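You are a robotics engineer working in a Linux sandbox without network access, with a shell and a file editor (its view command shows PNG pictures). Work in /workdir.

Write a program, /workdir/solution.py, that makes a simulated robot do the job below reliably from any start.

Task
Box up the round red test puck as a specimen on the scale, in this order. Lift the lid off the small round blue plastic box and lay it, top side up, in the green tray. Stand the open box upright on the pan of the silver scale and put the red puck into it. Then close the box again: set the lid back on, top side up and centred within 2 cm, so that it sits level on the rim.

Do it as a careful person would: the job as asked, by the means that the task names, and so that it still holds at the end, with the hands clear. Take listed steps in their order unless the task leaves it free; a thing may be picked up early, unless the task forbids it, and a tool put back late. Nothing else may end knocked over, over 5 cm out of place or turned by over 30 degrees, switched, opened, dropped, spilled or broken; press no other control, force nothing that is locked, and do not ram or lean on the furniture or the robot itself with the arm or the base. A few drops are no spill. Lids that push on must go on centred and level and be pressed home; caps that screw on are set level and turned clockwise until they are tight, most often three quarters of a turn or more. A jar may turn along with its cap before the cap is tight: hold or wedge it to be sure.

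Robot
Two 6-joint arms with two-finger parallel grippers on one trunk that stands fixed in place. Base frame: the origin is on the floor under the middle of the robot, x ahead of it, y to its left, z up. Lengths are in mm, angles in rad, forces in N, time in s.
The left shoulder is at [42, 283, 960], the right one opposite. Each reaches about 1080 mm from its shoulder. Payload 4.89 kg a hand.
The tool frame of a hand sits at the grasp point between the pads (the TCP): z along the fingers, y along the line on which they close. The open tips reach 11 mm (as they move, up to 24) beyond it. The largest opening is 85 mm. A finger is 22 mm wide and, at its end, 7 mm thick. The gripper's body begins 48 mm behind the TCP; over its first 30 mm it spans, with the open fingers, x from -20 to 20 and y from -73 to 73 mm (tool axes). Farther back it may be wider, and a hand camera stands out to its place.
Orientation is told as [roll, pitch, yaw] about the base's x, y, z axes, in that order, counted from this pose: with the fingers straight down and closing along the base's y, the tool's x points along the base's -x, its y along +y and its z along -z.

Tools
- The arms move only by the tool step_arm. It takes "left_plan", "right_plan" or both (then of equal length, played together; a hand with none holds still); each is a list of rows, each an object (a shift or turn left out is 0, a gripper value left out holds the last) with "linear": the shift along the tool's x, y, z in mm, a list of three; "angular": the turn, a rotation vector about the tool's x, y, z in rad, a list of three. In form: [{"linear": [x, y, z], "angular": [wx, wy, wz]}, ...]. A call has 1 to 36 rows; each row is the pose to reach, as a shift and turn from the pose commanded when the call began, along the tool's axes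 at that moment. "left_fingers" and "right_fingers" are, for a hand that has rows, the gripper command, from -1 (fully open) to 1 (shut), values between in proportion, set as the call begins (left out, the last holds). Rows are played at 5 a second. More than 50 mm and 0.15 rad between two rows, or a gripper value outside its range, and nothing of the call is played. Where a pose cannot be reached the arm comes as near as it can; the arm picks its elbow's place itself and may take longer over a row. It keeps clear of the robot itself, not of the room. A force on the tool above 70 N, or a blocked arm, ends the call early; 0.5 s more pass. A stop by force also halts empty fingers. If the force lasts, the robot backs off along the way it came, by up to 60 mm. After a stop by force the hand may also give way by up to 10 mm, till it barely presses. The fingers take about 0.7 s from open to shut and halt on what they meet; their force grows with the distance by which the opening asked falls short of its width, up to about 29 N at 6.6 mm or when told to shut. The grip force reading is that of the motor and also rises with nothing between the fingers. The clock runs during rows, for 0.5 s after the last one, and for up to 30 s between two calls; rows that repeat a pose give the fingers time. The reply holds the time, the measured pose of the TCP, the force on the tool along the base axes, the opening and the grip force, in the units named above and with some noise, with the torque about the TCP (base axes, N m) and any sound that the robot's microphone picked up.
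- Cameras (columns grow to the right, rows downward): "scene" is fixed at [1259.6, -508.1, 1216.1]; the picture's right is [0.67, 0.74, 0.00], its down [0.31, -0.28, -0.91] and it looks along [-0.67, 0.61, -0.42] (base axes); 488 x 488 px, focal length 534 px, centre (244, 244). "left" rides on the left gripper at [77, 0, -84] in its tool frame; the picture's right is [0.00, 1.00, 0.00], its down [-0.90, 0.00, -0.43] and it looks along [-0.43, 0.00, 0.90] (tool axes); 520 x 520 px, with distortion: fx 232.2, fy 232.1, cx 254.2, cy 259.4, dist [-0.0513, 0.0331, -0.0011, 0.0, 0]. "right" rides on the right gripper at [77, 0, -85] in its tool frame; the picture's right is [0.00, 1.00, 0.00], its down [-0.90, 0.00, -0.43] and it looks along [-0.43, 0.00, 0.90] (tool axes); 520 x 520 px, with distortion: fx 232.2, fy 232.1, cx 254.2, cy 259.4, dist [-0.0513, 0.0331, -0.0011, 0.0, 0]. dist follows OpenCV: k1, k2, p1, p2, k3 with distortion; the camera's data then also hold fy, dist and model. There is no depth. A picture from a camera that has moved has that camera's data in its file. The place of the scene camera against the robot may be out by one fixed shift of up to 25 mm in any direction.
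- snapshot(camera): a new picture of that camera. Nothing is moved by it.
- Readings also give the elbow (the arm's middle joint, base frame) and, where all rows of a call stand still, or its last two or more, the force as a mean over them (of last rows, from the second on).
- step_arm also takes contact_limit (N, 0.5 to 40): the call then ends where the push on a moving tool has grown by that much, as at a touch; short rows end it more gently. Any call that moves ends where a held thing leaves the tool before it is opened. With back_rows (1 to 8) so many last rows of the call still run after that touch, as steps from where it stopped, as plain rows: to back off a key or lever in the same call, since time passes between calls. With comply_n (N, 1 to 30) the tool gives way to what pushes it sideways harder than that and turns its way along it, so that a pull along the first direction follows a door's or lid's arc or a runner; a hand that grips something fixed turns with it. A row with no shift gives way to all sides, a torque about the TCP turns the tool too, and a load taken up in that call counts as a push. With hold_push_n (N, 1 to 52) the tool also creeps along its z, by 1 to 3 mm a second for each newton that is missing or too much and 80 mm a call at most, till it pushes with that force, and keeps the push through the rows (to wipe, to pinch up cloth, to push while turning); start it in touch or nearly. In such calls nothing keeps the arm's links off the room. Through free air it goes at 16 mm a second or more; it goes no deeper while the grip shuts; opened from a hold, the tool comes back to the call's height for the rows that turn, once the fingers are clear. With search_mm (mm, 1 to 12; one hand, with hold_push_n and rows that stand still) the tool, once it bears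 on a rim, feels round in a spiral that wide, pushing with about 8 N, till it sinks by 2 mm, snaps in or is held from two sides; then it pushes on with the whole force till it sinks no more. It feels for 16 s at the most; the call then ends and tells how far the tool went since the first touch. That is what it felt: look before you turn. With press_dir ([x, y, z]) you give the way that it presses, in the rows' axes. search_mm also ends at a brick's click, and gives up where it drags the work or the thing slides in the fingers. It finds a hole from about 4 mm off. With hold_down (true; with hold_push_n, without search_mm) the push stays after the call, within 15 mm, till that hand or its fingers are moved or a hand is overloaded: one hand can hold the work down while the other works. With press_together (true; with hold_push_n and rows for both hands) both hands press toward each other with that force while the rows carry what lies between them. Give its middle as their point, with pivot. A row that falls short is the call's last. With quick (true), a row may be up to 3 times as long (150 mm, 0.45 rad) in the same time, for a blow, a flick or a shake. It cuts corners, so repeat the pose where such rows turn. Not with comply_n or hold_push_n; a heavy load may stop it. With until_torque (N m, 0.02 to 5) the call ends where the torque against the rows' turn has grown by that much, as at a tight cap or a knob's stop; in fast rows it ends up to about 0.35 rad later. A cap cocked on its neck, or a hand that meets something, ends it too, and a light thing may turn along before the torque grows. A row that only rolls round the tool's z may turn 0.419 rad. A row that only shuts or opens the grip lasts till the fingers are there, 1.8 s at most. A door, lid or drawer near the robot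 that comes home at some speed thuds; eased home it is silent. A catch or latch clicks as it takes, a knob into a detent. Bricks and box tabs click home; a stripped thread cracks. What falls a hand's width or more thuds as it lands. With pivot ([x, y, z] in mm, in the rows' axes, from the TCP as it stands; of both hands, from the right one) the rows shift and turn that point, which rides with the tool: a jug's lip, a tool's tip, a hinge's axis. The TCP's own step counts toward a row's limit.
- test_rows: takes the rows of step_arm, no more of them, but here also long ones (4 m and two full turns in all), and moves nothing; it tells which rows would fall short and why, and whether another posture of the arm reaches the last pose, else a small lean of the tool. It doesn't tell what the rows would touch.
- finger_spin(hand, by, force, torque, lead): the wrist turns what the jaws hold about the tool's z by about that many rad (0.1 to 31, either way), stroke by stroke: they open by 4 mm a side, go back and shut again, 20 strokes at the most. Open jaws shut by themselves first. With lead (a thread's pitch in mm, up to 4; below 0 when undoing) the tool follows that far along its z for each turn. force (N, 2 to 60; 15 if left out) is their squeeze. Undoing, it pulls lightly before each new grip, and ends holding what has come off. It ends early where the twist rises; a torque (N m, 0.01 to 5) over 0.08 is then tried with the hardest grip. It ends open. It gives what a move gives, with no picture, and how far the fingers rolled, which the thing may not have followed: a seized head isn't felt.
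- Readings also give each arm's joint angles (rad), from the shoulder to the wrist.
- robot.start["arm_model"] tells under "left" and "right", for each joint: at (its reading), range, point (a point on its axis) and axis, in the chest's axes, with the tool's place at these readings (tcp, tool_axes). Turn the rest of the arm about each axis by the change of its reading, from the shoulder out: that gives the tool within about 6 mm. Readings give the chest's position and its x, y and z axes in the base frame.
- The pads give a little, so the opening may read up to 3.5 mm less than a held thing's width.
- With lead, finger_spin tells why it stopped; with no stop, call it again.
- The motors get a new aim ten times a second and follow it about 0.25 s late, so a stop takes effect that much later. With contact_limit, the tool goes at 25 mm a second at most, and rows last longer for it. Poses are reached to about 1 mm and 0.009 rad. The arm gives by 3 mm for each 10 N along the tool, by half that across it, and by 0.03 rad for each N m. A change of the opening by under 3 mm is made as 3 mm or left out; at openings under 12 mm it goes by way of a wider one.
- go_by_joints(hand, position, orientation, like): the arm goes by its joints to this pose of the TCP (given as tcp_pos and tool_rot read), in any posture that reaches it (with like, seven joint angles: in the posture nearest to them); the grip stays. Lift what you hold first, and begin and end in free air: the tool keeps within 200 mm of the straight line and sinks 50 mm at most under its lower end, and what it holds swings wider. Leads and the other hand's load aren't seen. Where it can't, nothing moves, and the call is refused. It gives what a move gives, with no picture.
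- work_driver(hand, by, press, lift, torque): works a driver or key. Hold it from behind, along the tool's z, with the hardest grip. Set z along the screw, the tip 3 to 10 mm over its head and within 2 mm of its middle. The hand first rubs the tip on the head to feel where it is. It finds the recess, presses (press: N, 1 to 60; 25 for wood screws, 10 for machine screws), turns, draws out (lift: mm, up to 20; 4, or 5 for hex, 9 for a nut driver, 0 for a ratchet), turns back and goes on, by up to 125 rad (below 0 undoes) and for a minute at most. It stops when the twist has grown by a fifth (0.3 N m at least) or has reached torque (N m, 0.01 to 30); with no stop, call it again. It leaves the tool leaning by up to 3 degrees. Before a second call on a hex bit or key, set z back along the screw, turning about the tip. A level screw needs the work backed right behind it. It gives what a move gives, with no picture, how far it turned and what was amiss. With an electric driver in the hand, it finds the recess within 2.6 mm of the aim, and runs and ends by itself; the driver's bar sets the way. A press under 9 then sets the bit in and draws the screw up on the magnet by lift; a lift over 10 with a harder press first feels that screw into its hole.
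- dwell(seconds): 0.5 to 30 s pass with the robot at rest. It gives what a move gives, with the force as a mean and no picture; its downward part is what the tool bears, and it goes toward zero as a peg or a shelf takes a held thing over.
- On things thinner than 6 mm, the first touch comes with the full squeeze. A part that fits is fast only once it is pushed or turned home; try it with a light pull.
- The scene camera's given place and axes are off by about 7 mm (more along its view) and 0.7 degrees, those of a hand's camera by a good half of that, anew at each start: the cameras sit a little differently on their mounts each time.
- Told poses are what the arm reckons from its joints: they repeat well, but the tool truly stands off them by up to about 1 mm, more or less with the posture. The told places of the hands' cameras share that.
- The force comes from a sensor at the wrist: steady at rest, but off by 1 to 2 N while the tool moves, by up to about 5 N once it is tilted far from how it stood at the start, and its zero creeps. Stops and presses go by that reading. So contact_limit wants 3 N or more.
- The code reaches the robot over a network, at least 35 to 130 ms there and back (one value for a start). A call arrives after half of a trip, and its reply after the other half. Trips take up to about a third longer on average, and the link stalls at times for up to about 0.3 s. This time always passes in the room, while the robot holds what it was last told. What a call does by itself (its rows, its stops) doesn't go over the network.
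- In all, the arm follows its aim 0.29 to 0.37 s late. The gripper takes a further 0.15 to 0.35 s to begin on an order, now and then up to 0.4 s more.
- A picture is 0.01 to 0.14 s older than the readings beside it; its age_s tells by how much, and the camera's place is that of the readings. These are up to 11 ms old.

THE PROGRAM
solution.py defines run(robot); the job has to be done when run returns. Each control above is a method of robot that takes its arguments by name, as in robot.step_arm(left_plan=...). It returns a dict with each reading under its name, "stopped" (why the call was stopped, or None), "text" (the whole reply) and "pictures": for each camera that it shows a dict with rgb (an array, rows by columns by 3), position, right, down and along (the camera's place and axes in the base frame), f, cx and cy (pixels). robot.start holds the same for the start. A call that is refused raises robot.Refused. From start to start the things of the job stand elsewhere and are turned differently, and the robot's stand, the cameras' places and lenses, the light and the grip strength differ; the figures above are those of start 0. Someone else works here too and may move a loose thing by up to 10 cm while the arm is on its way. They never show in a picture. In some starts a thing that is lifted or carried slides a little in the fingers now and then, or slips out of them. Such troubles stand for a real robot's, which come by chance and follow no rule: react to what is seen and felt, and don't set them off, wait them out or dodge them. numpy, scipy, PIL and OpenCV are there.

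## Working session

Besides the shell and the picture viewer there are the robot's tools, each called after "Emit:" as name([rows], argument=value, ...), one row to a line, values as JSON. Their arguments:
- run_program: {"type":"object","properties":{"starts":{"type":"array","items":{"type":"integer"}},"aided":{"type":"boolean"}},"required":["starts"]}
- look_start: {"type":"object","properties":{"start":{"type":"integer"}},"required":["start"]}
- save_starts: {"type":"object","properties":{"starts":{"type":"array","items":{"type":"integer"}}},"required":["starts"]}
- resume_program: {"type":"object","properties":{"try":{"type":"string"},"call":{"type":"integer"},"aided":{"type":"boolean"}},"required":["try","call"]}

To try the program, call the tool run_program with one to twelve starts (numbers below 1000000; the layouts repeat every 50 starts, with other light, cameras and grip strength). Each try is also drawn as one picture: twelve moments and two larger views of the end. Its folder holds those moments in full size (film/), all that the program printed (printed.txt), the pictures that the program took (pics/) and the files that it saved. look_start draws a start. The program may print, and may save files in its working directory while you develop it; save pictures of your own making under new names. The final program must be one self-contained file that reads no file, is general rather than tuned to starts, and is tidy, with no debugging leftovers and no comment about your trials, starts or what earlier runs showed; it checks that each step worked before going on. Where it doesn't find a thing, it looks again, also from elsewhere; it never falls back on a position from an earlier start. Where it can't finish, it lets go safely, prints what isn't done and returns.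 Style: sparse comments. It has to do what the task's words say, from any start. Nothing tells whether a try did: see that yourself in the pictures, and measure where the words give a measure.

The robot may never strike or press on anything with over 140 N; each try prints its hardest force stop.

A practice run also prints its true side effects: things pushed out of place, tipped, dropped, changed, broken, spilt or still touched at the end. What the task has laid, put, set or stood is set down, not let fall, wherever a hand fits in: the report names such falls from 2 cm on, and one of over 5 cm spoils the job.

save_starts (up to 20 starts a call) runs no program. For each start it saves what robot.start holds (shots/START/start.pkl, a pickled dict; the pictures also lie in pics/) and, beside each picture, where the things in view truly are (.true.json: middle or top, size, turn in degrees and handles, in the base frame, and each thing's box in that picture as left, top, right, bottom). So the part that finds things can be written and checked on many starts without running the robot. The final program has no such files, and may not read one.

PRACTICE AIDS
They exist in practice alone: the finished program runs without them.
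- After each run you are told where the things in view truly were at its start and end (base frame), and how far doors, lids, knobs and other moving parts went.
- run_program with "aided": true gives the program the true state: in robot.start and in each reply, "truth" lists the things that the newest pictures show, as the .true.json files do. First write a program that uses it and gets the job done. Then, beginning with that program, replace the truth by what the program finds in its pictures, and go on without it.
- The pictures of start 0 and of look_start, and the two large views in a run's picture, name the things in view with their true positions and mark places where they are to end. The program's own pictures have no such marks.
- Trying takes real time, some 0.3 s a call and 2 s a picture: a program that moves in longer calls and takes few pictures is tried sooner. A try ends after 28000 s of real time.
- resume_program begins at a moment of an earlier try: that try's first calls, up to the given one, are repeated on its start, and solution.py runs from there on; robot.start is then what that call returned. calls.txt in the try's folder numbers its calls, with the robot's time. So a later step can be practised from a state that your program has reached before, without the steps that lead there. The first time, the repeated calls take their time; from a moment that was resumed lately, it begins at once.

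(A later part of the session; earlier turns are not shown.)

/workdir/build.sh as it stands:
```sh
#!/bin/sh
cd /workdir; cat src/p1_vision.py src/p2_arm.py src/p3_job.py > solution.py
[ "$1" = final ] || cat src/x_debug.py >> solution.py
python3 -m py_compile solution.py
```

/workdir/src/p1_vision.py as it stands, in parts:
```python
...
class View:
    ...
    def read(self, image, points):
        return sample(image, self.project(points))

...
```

```bash
cd /workdir && cat src/p3_job.py
```

```text
# ---------------------------------------------------------------- the job

@dataclass(eq=False)
class Site:
    """Where a thing is put: over the origin of a marker, with its underside at the height rest."""
    name: str
    marker: Shape
    rest: float
    tolerance: float


IN_TRAY = Site("in the tray", TRAY, FLOOR, 32.0)
ON_PAN = Site("on the pan", SCALE, SCALE.height, 32.0)
IN_BOX = Site("in the box", BOX, FLOOR, 8.0)
ON_BOX = Site("on the box", BOX, BOX.height, 7.0)
ON_TABLE = Site("on the table", BARE_SPOT, 0.0, 40.0)

CARRY_HEIGHT, LOOK_HEIGHT, SEARCH_HEIGHT = 58.0, 190.0, 290.0    # over the table
TRAY_GAP = 78.0
SHALLOW_GRIP = 8.0      # the fingers don't fit into the box beside the puck, so they take it by its top
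CAMERA_CORNERS = block((60, 105), (-28, 28), (-72,))
ROUNDS = 18


def grip_depth(shape, site):
    """How far below the thing's top the lowest corner of a fingertip goes."""
    return SHALLOW_GRIP if site is IN_BOX else min(shape.height - 1.8, 22.0)


def leans(shape, site):
    """The leans of the hand that leave the pads enough hold on the thing, least first."""
    steps = [a for a in np.radians(np.arange(4, 37, 4)) if grip_depth(shape, site) - 11 * np.sin(a) > 5.5]
    return [0.0] + [sign * a for a in steps for sign in (1, -1)]


def grasp_stance(shape, pose, site, yaw, lean):
    """The stance that takes the thing by its sides, leaning by so much against the thing's axis."""
    axis = pose.axes[:, 2]
    slope = np.arctan2(-axis @ heading(yaw), axis[2])
    depth = grip_depth(shape, site) - 11 * abs(np.sin(lean))
    forward = np.cos(slope) * heading(yaw) + np.sin(slope) * UP
    tips = Stance(pose.at + (shape.height - depth) * axis + depth / 2 * np.tan(lean) * forward, yaw, slope + lean)
    return tips.moved(-finger_reach(2 * shape.radius) * tips.tool.axes[:, 2])


def release_stance(grip, point, yaw):
    """The stance that holds a load upright with its underside at the point."""
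    stance = Stance(point, yaw, np.arctan2(-grip.axes[0, 2], -grip.axes[2, 2]))
    return stance.moved(-stance.tool.axes @ grip.at)


class Job:
    def __init__(self, robot):
        self.robot = robot
        self.arms = [Arm(robot, "left"), Arm(robot, "right")]
        self.working = None
        self.table = None
        self.where = {}
        self.views = []
        self.lid_was_laid = self.puck_inside = False

    # -- looking

    def look(self, arm, picture=None):
        self.views = self.views[:2] + self.views[2:][-5:] + [arm.look(picture)]
        return self.views[-1]

    def engage(self, arm):
        """Give this arm the table; the other one waits by its shoulder."""
        if self.working is not arm:
            self.park(next(other for other in self.arms if other is not arm))
            self.working = arm

    def park(self, arm):
        self.rise(arm, LOOK_HEIGHT)
        spot = arm.base + [400, 0, 110]
        if np.linalg.norm(arm.tool.at - spot) > 30:
            arm.go(Stance(spot, arm.bearing(spot)))

    def rise(self, arm, height):
        """Straight up till the fingers are over all low things, then on as the reach allows."""
        for z in (min(height, 85.0), height):
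            if self.table is not None and arm.tool.at[2] < self.table + z - 10:
                arm.go(arm.drawn_in(arm.stance.at_height(self.table + z)))

    def overlook(self, arm, point, height=LOOK_HEIGHT, twist=0.0):
        """A view of the point from well above."""
        self.engage(arm)
        self.rise(arm, 130.0 if apart(arm.tool.at, point) > 150 else 85.0)
        yaw = arm.bearing(point) + twist
        stance = Stance(point, yaw).at_height(self.table + height)
        if apart(arm.drawn_in(stance).at, point) > 80 and not arm.load and not twist:
            stance.lean = 0.3
        arm.go(arm.drawn_in(stance))
        return self.look(arm)

    def search_views(self, near=None):
        """Ever more views: from over the last known place, from the fixed camera, from all round."""
        if near is not None:
            arm = min(self.arms, key=lambda a: apart(a.base, near) - 100 * (a is self.working))
            yield self.overlook(arm, near, SEARCH_HEIGHT, 0.8)
        yield View(self.robot.snapshot(camera="scene")["pictures"]["scene"])
        for arm in self.arms:
            self.engage(arm)
            self.rise(arm, LOOK_HEIGHT)
            z = arm.tool.at[2] if self.table is None else self.table + SEARCH_HEIGHT
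            for inward, distance in ((0, 480), (0.8, 480), (0.7, 760), (0.35, 760), (0, 760)):
                spot = arm.base + distance * heading(-np.sign(arm.base[1]) * inward)
                arm.go(arm.drawn_in(Stance(spot, arm.bearing(spot)).at_height(z)))
                yield self.look(arm)

    def survey(self):
        """Find the table's height and the things, first in the pictures of the start."""
        pictures = self.robot.start["pictures"]
        views = [self.look(arm, pictures[arm.side]) for arm in self.arms] + [View(pictures["scene"])]
        self.measure_table(views)
        if self.table is None and not any(self.measure_table([view]) for view in self.search_views()):
            raise Trouble("nothing of the job is in sight")
        for shape in (CLOSED_BOX, TRAY, SCALE, PUCK):
            poses = [self.seen_in(view, shape) for view in views]
            for pose in filter(None, poses[:2]):
                pose.score += 0.2       # the hands' cameras are the more exact
            self.where[shape] = best(poses) or self.search(shape)

    def measure_table(self, views):
        """The things' sizes in the pictures tell how far away they are."""
        starts = self.arms[0].base[2] - np.array([80, 160, 240, 320])
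        poses = [best(detect(view, shape, z, rise=80) for z in starts)
                 for view, shape in product(views, (CLOSED_BOX, TRAY, PUCK))]
        heights = [p.at[2] for p in poses if p and p.score > 0.7]
        self.table = float(np.median(heights)) if heights else None
        return bool(heights)

    def seen_in(self, view, shape, near=None, within=230.0):
        """The shape's pose in this view, upright on one of the known levels unless it clearly isn't."""
        if shape is SCALE:
            return detect_scale(view, self.table, *((near, within) if near is not None else ((700, 0), 600)))
        if shape in (TRAY, CLOSED_BOX):
            return detect(view, shape, self.table, near, within, rise=12)
        usual = self.where[shape].at[2] if shape in self.where else self.table
        levels = self.table + np.array([0, FLOOR, SCALE.height, BOX.height, SCALE.height + BOX.height])
        usual = levels[np.abs(levels - usual).argmin()]
        upright = detect(view, shape, usual, near, within)
        if upright and upright.score > 0.85 or np.linalg.norm(view.camera.at - (upright.at if upright else 0)) > 450 and near is None:
            return upright
        other = best(detect(view, shape, z, near, within) for z in levels if abs(z - usual) > 5)
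        askew = best(detect(view, shape, z, near, within, rise=20, tilt=(0.4, 0.4)) for z in levels[::2])
        options = [(upright, 0.22), (other, 0.14), (askew, 0.0)]
        return max(((p.score + bonus, i, p) for i, (p, bonus) in enumerate(options) if p), default=(0, 0, None))[2]

    def search(self, shape):
        last = self.where.get(shape)
        for view in self.search_views(last.at if last else None):
            pose = self.seen_in(view, shape)
            if pose:
                return pose
        raise Trouble(f"the {shape.name} is nowhere to be seen")

    def inspect(self, arm, shape):
        """Look at a thing from above and note where it is; search for it if it has gone."""
        for twist in (0.0, 0.0, -0.7, 0.7):
            expected = self.where[shape].at
            pose = self.seen_in(self.overlook(arm, expected, twist=twist), shape, expected)
            self.where[shape] = pose or self.search(shape)
            if pose and apart(pose.at, expected) < 70:
                return
        raise Trouble(f"no good view of the {shape.name}")

    def find_closed_box(self, arm):
        """A close view of the closed box fixes the table's height."""
        self.inspect(arm, CLOSED_BOX)
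        box = self.where[CLOSED_BOX]
        arm.go(arm.drawn_in(Stance(box.at + 105 * UP, arm.bearing(box.at))))
        box = detect(self.look(arm), CLOSED_BOX, box.at[2], box.at, 230, rise=12)
        if box is None or box.score < 0.7 or arm.mount.score == 0 or apart(box.at, arm.tool.at) > 120:
            raise Trouble("no good close view of the closed box")
        self.table = box.at[2]
        self.where.update({BOX: box, LID: Pose(box.at + BOX.height * UP)})
        del self.where[CLOSED_BOX]

    # -- planning

    def aim(self, site):
        """Where the underside of the thing is to go."""
        point = self.where[site.marker].at.copy()
        if site.marker is not BOX:
            point[2] = self.table
        if site is ON_PAN:      # a far pan is used on its near side
            arm = min(self.arms, key=lambda a: apart(a.base, point))
            over = Stance(point + 110 * UP, arm.bearing(point))
            point -= heading(over.yaw) * min(apart(arm.drawn_in(over).at, point), 20.0)
        return point + site.rest * UP

    def crowding(self, stance, gap, shape):
        """A cost for the parts of the hand that aren't known to be in free space."""
        tip, y = finger_reach(gap), gap / 2
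        fingers = np.vstack([block((-11, 0, 11), (y + 8,), (tip,)), block((-8, 8), (y + 12,), (tip - 10,)),
                             block((-10, 10), (y + 20,), (tip - 33,))])
        body = np.vstack([block((-25, 0, 25), (y + 40,), (-50, -78)), CAMERA_CORNERS])
        fingers, body = (stance.tool.to_world(np.vstack([part, part * [1, -1, 1]])) for part in (fingers, body))
        points = np.vstack([fingers, body])
        low = points[:, 2] < self.table + 55
        free = np.zeros(len(points), bool)
        for view in self.views:
            seen = view.read(view.tabletop, points) > 0.3
            free |= seen if view is self.views[-1] else seen & ~low
        cost = 0.12 * np.sum(~free[:len(fingers)]) + 0.4 * np.sum(~free[len(fingers):])
        tray = self.where[TRAY]
        near_tray = points[points[:, 2] < self.table + TRAY.height + 4]
        if len(near_tray):
            outside = (np.abs(tray.to_local(near_tray)[:, :2]) - TRAY_INSIDE).max(axis=1)
            inside = (np.abs(tray.to_local(stance.at)[:2]) < TRAY_INSIDE).all()
            cost += 0.5 * np.clip(outside.max() + 6 if inside else 12 - outside.min(), 0, None)
        for other in {LID, BOX, PUCK} - {shape}:
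            pose = self.where[other]
            beside = points[points[:, 2] < pose.at[2] + other.height + 4]
            if len(beside) and apart(pose.at, stance.at) > 25:
                cost += 0.5 * max(other.radius + 8 - apart(beside, pose.at).min(), 0)
        return cost

    def carry_stance(self, stance, grip):
        """The stance over this one that keeps the load's underside clear of all low things."""
        return stance.moved(max(self.table + CARRY_HEIGHT - stance.tool.to_world(grip.at)[2], 14.0) * UP)

    def yaws(self, arm, point):
        return arm.bearing(point) + np.radians(np.arange(-160, 161, 8))

    def best_grasp(self, arm, shape, site, lean):
        pose = self.where[shape]
        yaws = self.yaws(arm, pose.at)
        if pose.tilt > 0.05:        # the pads must close along its level diameter
            yaws = np.arctan2(pose.axes[1, 2], pose.axes[0, 2]) + np.array([0, np.pi])
        options = []
        for yaw in yaws:
            grasp = grasp_stance(shape, pose, site, yaw, lean)
            if arm.reaches(grasp) and arm.reaches(grasp.moved(CARRY_HEIGHT * UP), 8.0):
                cost = self.crowding(grasp, self.opening(shape, pose.at), shape) + 0.5 * abs(arm.twist(grasp))
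                options.append((cost, grasp))
        return min(options, key=lambda o: o[0], default=None)

    def best_release(self, arm, shape, site, grip, twist):
        point, options = self.aim(site), []
        for yaw in self.yaws(arm, point):
            release = release_stance(grip, point, yaw)
            hover = self.hover(release, grip, site)
            if arm.reaches(release) and arm.reaches(hover, 8.0):
                cost = 0.5 * abs(arm.twist(release) - twist) + 0.3 * abs(arm.twist(release))
                cost += 1.0 * (not arm.reaches(self.peek(hover, site), 6.0))
                if site.marker is not BOX and site is not ON_PAN:
                    cost += self.crowding(release, self.opening(shape, point), shape)
                options.append((cost, release))
        return min(options, key=lambda o: o[0], default=None)

    def hover(self, release, grip, site):
        return self.carry_stance(release.moved(BOX.height * UP * (site is IN_BOX)), grip)

    @staticmethod
    def peek(hover, site):
        """The stance from which the camera sees the site past the load."""
        return hover.moved(heading(hover.yaw) * (0.0 if site is ON_PAN else 45.0))

    def opening(self, shape, point):
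        in_tray = (np.abs(self.where[TRAY].to_local(point)[:2]) < TRAY_INSIDE).all()
        return min(TRAY_GAP if in_tray else OPEN_GAP, 2 * shape.radius + 22)

    def plan(self, shape, site, arms):
        """The arm and grasp that bring the thing to the site with the least lean and crowding, or None."""
        plans = []
        for arm in arms:
            found = 0
            for lean in leans(shape, site):
                pick = self.best_grasp(arm, shape, site, lean)
                if pick:
                    cost, grasp = pick
                    grip = grasp.tool.relative(self.where[shape])
                    put = (0.0,) if site is ON_TABLE else self.best_release(arm, shape, site, grip, arm.twist(grasp))
                    if put:
                        plans.append((cost + put[0] + 12 * abs(lean) + 3 * (arm is not self.working), arm, grasp))
                        found += 1
                if found == 3 or (found and not lean):
                    break
        return min(plans, key=lambda p: p[0])[1:] if plans else None

    def route(self, shape, site, arms):
        """A direct plan or, where no arm reaches both ends, one that sets the thing down between the arms."""
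        for stop in (site, ON_TABLE):
            plan = self.plan(shape, stop, arms)
            if plan:
                return (*plan, stop)
        raise Trouble(f"the {shape.name} is out of reach")

    def bare_spot(self, views, wish, arms, shape):
        """The place nearest the wish that these arms reach and that is seen to be bare table."""
        ticks = np.arange(-400, 401, 20)
        spots = block(ticks, ticks, (0,)) + [wish[0], wish[1], self.table]
        disc = np.vstack([ring(r, 0, 16) for r in (10, 30, 48, BARE_SPOT.radius)])
        bare = np.zeros((len(spots), len(disc)), bool)
        for view in views:
            bare |= view.read(view.tabletop, spots[:, None] + disc) > 0.55
        spots = spots[bare.mean(axis=1) > 0.95]
        for other in {LID, BOX, PUCK, TRAY, SCALE} - {shape}:
            spots = spots[apart(spots, self.where[other].at) > other.radius + 85]
        for spot in spots[np.argsort(apart(spots, wish))]:
            if all(arm.reaches(Stance(spot + 110 * UP, arm.bearing(spot))) for arm in arms):
                return Pose(spot)
        return None

    # -- handling

    def pick(self, arm, shape, site, grasp):
        slope = grasp_stance(shape, self.where[shape], site, grasp.yaw, 0.0).lean
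        yaw, lean = grasp.yaw, grasp.lean - slope
        above = grasp.moved(CARRY_HEIGHT * UP)
        if abs(arm.twist(grasp) - arm.twist(arm.stance)) > 0.7:      # turn while still high up
            arm.go(arm.drawn_in(above.at_height(arm.tool.at[2])))
        arm.go(above)
        expected = self.where[shape]
        pose = self.seen_in(self.look(arm), shape, expected.at)
        if pose is None:
            raise Trouble(f"the {shape.name} isn't where it was")
        self.where[shape] = pose
        if np.linalg.norm(pose.at - expected.at) > 15 or abs(pose.tilt - expected.tilt) > 0.15:
            raise Trouble(f"the {shape.name} has moved")
        grasp = grasp_stance(shape, pose, site, yaw, lean)
        if self.opening(shape, pose.at) < OPEN_GAP:
            arm.set_gap(self.opening(shape, pose.at))
        arm.go(grasp.at_height(self.table + TRAY.height + 32) if grasp.at[2] < self.table + 60 else grasp.moved(14 * UP))
        if arm.feel(grasp) and arm.tool.at[2] > grasp.at[2] + 2:
            raise Trouble(f"the fingers met something on the way to the {shape.name}")
        seen = fit(self.look(arm), shape, pose)
        if seen.score < 0.45 or apart(seen.at, pose.at) > 5:
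            raise Trouble(f"the {shape.name} isn't between the fingers")
        arm.set_gap(0)
        if not arm.holds(shape):
            raise Trouble(f"the fingers didn't get the {shape.name}")
        arm.load, arm.grip = shape, arm.tool.relative(seen)
        arm.grip.at[1] = 0
        arm.go(self.carry_stance(arm.stance, arm.grip), 12.0)
        self.look(arm)

    def sight(self, view, site, arm):
        """The pose of a site's marker in a view that the load partly blocks, or None."""
        marker, last = site.marker, self.where[site.marker]
        if site is ON_TABLE:
            return self.bare_spot([view], last.at, self.spot_arms, arm.load)
        if site is ON_PAN:
            return last if scale_stands(view, last) else self.seen_in(view, SCALE, last.at)
        pose = fit(view, marker, last, least=0.4)
        return pose if pose.score > 0.7 else self.seen_in(view, marker, last.at)

    def line_up(self, arm, site):
        """Carry the load over the site as it is now seen; returns the stance that puts it down there."""
        shape = arm.load
        for _ in range(5):
            put = self.best_release(arm, shape, site, arm.grip, arm.twist(arm.stance))
            if put is None:
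                raise Trouble(f"this grip doesn't get the {shape.name} {site.name}")
            release, expected = put[1], self.where[site.marker]
            arm.go(arm.drawn_in(self.peek(self.hover(release, arm.grip, site), site)))
            pose = self.sight(self.look(arm), site, arm)
            if pose is None:
                high = self.overlook(arm, expected.at)
                pose = self.sight(high, site, arm) if site is ON_TABLE else self.seen_in(high, site.marker, expected.at)
                if pose is None:
                    raise Trouble(f"the {site.marker.name} isn't where it was")
                self.where[site.marker] = pose
                continue
            self.where[site.marker] = pose
            if site.marker is BOX and not self.placed(BOX, ON_PAN):
                raise Trouble("the box has left the pan")
            if apart(pose.at, expected.at) > 25 or abs(wrapped(2 * (pose.yaw - expected.yaw))) > 0.2 and site is IN_TRAY:
                continue
            if site is not ON_PAN:
                arm.go(self.hover(release_stance(arm.grip, self.aim(site), release.yaw), arm.grip, site))
                view = self.look(arm)
                if site is not ON_TABLE:
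                    again = fit(view, site.marker, pose, least=0.2)
                    if again.score < 0.4 or apart(again.at, pose.at) > 5:
                        continue
            return release_stance(arm.grip, self.aim(site), release.yaw)
        raise Trouble(f"can't line the {shape.name} up {site.name}")

    def put(self, arm, site):
        shape, release = arm.load, self.line_up(arm, site)
        arm.go(self.hover(release, arm.grip, site), 10.0)
        if site is IN_BOX:      # down till the fingertips are on the rim
            lowest = release.tool.to_world(hand_parts(arm.gap)[0])[:, 2].min()
            release = release.moved(max(self.where[BOX].at[2] + BOX.height - lowest, 0.0) * UP)
        touched = arm.feel(release.moved(4 * UP)) or arm.feel(release.moved(-5 * UP), 1.5)
        if not touched or arm.tool.at[2] > release.at[2] + 4:
            raise Trouble(f"the {shape.name} didn't come down {site.name} as it should")
        self.let_go(arm)
        self.where[shape] = Pose(self.aim(site))

    def let_go(self, arm):
        shape, arm.load = arm.load, None
        self.where[shape] = arm.tool.carrying(arm.grip)
        arm.set_gap(self.opening(shape, self.where[shape].at))
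        arm.go(arm.drawn_in(arm.stance.moved(45 * UP)), 12.0)
        if arm.gap < OPEN_GAP - 2:
            arm.set_gap(OPEN_GAP)

    def set_aside(self, arm, wish, arms):
        self.spot_arms = arms
        spot = self.bare_spot(self.views, wish, arms, arm.load)
        if spot is None:
            raise Trouble("no free spot on the table")
        self.where[BARE_SPOT] = spot
        self.put(arm, ON_TABLE)

    def placed(self, shape, site):
        pose, marker = self.where[shape], self.where[site.marker]
        level = (marker.at[2] if site.marker is BOX else self.table) + site.rest
        return apart(pose.at, marker.at) < site.tolerance and abs(pose.at[2] - level) < 5 and pose.tilt < 0.1

    def check(self, arm, shape, site):
        """See from above what has become of the thing that was just put down."""
        if site is IN_BOX:
            self.inspect(arm, BOX)
            top = self.where[BOX].to_world(ring(15, FLOOR + PUCK.height))
            view = self.views[-1]
            self.puck_inside = view.read(view.masks["red"], top).mean() > 0.7
            if not self.puck_inside:
                self.inspect(arm, PUCK)
        elif site is ON_BOX:
            self.check_closed(arm)
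        elif site is not ON_TABLE:
            self.inspect(arm, shape)
            marker = self.seen_in(self.views[-1], site.marker, self.where[site.marker].at)
            if marker:
                self.where[site.marker] = marker
            else:
                self.inspect(arm, site.marker)
            self.lid_was_laid |= site is IN_TRAY and self.placed(LID, IN_TRAY)

    def check_closed(self, arm):
        """From a slant both the lid and the wall of the box under it show."""
        point, stance = self.where[BOX].at, arm.stance
        arm.go(arm.drawn_in(Stance(point + 125 * UP - 55 * heading(stance.yaw), stance.yaw, stance.lean)))
        view = self.look(arm)
        lid = self.seen_in(view, LID, point)
        if lid is None:
            self.inspect(arm, LID)
            return
        self.where[LID] = lid
        view.hide(LID.parts, lid)
        box = fit(view, BOX, self.where[BOX], least=0.25)
        if box.score > 0.5:
            self.where[BOX] = box
        elif not self.placed(LID, ON_BOX):
            self.where[BOX] = self.seen_in(view, BOX, point) or self.where[BOX]

    def transfer(self, shape, site):
        if site in (IN_TRAY, ON_PAN):
            self.inspect(self.nearest_arm(site.marker), site.marker)
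        if CLOSED_BOX in self.where:
            self.find_closed_box(self.nearest_arm(CLOSED_BOX))
        arm = self.route(shape, site, self.arms)[0]
        self.inspect(arm, shape)
        if self.placed(shape, site) and site is not IN_BOX:
            return self.check(arm, shape, site)
        choice, grasp, stop = self.route(shape, site, self.arms)
        if choice is not arm:
            arm = choice
            self.inspect(arm, shape)
            _, grasp, stop = self.route(shape, site, [arm])
        self.pick(arm, shape, stop, grasp)
        if stop is ON_TABLE:
            self.set_aside(arm, self.aim(site), self.arms)
        else:
            self.put(arm, stop)
        return self.check(arm, shape, stop)

    def nearest_arm(self, shape):
        return min(self.arms, key=lambda a: apart(a.base, self.where[shape].at) - 150 * (a is self.working))

    def recover(self):
        """Get both hands empty, open and clear; a load is set down, not dropped."""
        for arm in self.arms:
            if arm.load:
                arm.reading = self.robot.dwell(seconds=0.5)
            if arm.load and arm.holds(arm.load):
                try:
                    self.rise(arm, 85.0)
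                    self.set_aside(arm, arm.tool.at, [arm])
                except Trouble:
                    if arm.load and arm.holds(arm.load):
                        arm.feel(arm.stance.at_height(self.table + 15))
                        self.let_go(arm)
            if arm.load:
                self.where[arm.load] = Pose(arm.tool.at * [1, 1, 0] + self.table * UP)
                arm.load = None
            if arm.gap < 45:
                self.rise(arm, 85.0)
            elif arm.gap < TRAY_GAP - 2:
                arm.set_gap(TRAY_GAP)
            self.rise(arm, 85.0)
            if arm.gap < OPEN_GAP - 2:
                arm.set_gap(OPEN_GAP)

    def steps_left(self):
        steps = [(LID, IN_TRAY), (BOX, ON_PAN), (PUCK, IN_BOX), (LID, ON_BOX)]
        if not self.lid_was_laid:
            return steps
        done = [True, self.placed(BOX, ON_PAN), self.puck_inside, self.placed(LID, ON_BOX)]
        covered = apart(self.where[LID].at, self.where[BOX].at) < BOX.radius + LID.radius - 5
        if covered and not all(done[:3]):
            done[0] = done[3] = False
        return [step for step, finished in zip(steps, done) if not finished]

    def work(self):
        self.survey()
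        for _ in range(ROUNDS):
            if not self.steps_left():
                break
            try:
                self.transfer(*self.steps_left()[0])
            except (Trouble, self.robot.Refused) as trouble:
                print(f"Trying again: {trouble}.")
                self.recover()


def run(robot):
    job = Job(robot)
    try:
        job.work()
    except (Trouble, robot.Refused) as trouble:
        print(f"Giving up: {trouble}.")
    try:
        job.recover()
        for arm in job.arms:
            job.park(arm)
    except (Trouble, robot.Refused) as trouble:
        print(f"The hands may not be clear: {trouble}.")
    left = [f"{shape.name} {site.name}" for shape, site in job.steps_left()]
    print("Not done: " + ", ".join(left) + "." if left else "Done: the puck is boxed up on the scale.")
```

```bash
cd /workdir && python3 - <<'E'
import re
p='src/p3_job.py'; s=open(p).read()
s=s.replace("""        self.views = []
        self.lid_was_laid""","""        self.views = []
        self.spot_arms = self.arms
        self.lid_was_laid""")
open(p,'w').write(s)
E
./build.sh && echo ok
```

```text
ok
```

Emit:
run_program(starts=[1])

```text
start 1: the program ran to its end; ended at 195 s after 129 calls; force stops 0; side effects: none; picture: runs/005_start1/film.png
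truly, at the start (base frame, mm): tin lid middle [686.0, -92.0, 795.0], turned -45.0 degrees; parts tray middle [379.0, 143.0, 780.0], turned 124.0 degrees; round tin middle [686.0, -92.0, 775.0], turned -45.0 degrees; parts scale pan top [716.0, 201.0, 778.0], turned -42.0 degrees; test puck middle [795.0, -161.0, 772.0], turned -172.0 degrees; phone middle [566.0, 354.0, 764.0], turned -33.0 degrees; parts scale middle [704.0, 187.0, 769.0], turned -42.0 degrees; brass insert middle [795.0, -161.0, 781.0], slid to 0.0 (shut 0.0, open 5.0); parts scale tare button middle [687.0, 87.0, 779.0], slid to -0.0 (shut 0.0, open 2.0); charging pad middle [700.0, 502.0, 764.0], turned -45.0 degrees; pad cord middle [816.0, 387.0, 762.0]
truly, at the end (base frame, mm): tin lid middle [716.0, 200.0, 813.0], turned -28.0 degrees; parts tray middle [379.0, 143.0, 780.0], turned 123.0 degrees; round tin middle [717.0, 200.0, 793.0], turned -19.0 degrees; parts scale pan top [716.0, 201.0, 778.0], turned -42.0 degrees; phone middle [566.0, 354.0, 764.0], turned -33.0 degrees; charging pad middle [700.0, 502.0, 764.0], turned -45.0 degrees
truly, parts that move: brass insert slides from 0 (shut) to 5 (open) mm: 0 at the start, 0 to 0 on the way, 0 at the end; parts scale tare button slides from 0 (shut) to 2 (open) mm: -0 at the start, -0 to -0 on the way, -0 at the end; green charger prongs turns from 0 (shut) to 90 (open) degrees: 0 at the start, 0 to 0 on the way, 0 at the end; orange charger prongs turns from 0 (shut) to 90 (open) degrees: 0 at the start, 0 to 0 on the way, 0 at the end; outlet switch turns from -12 (shut) to 12 (open) degrees: -12 at the start, -12 to -12 on the way, -12 at the end
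Trying again: the lid slipped out of the fingers.
Trying again: the lid slipped out of the fingers.
Done: the puck is boxed up on the scale.
```

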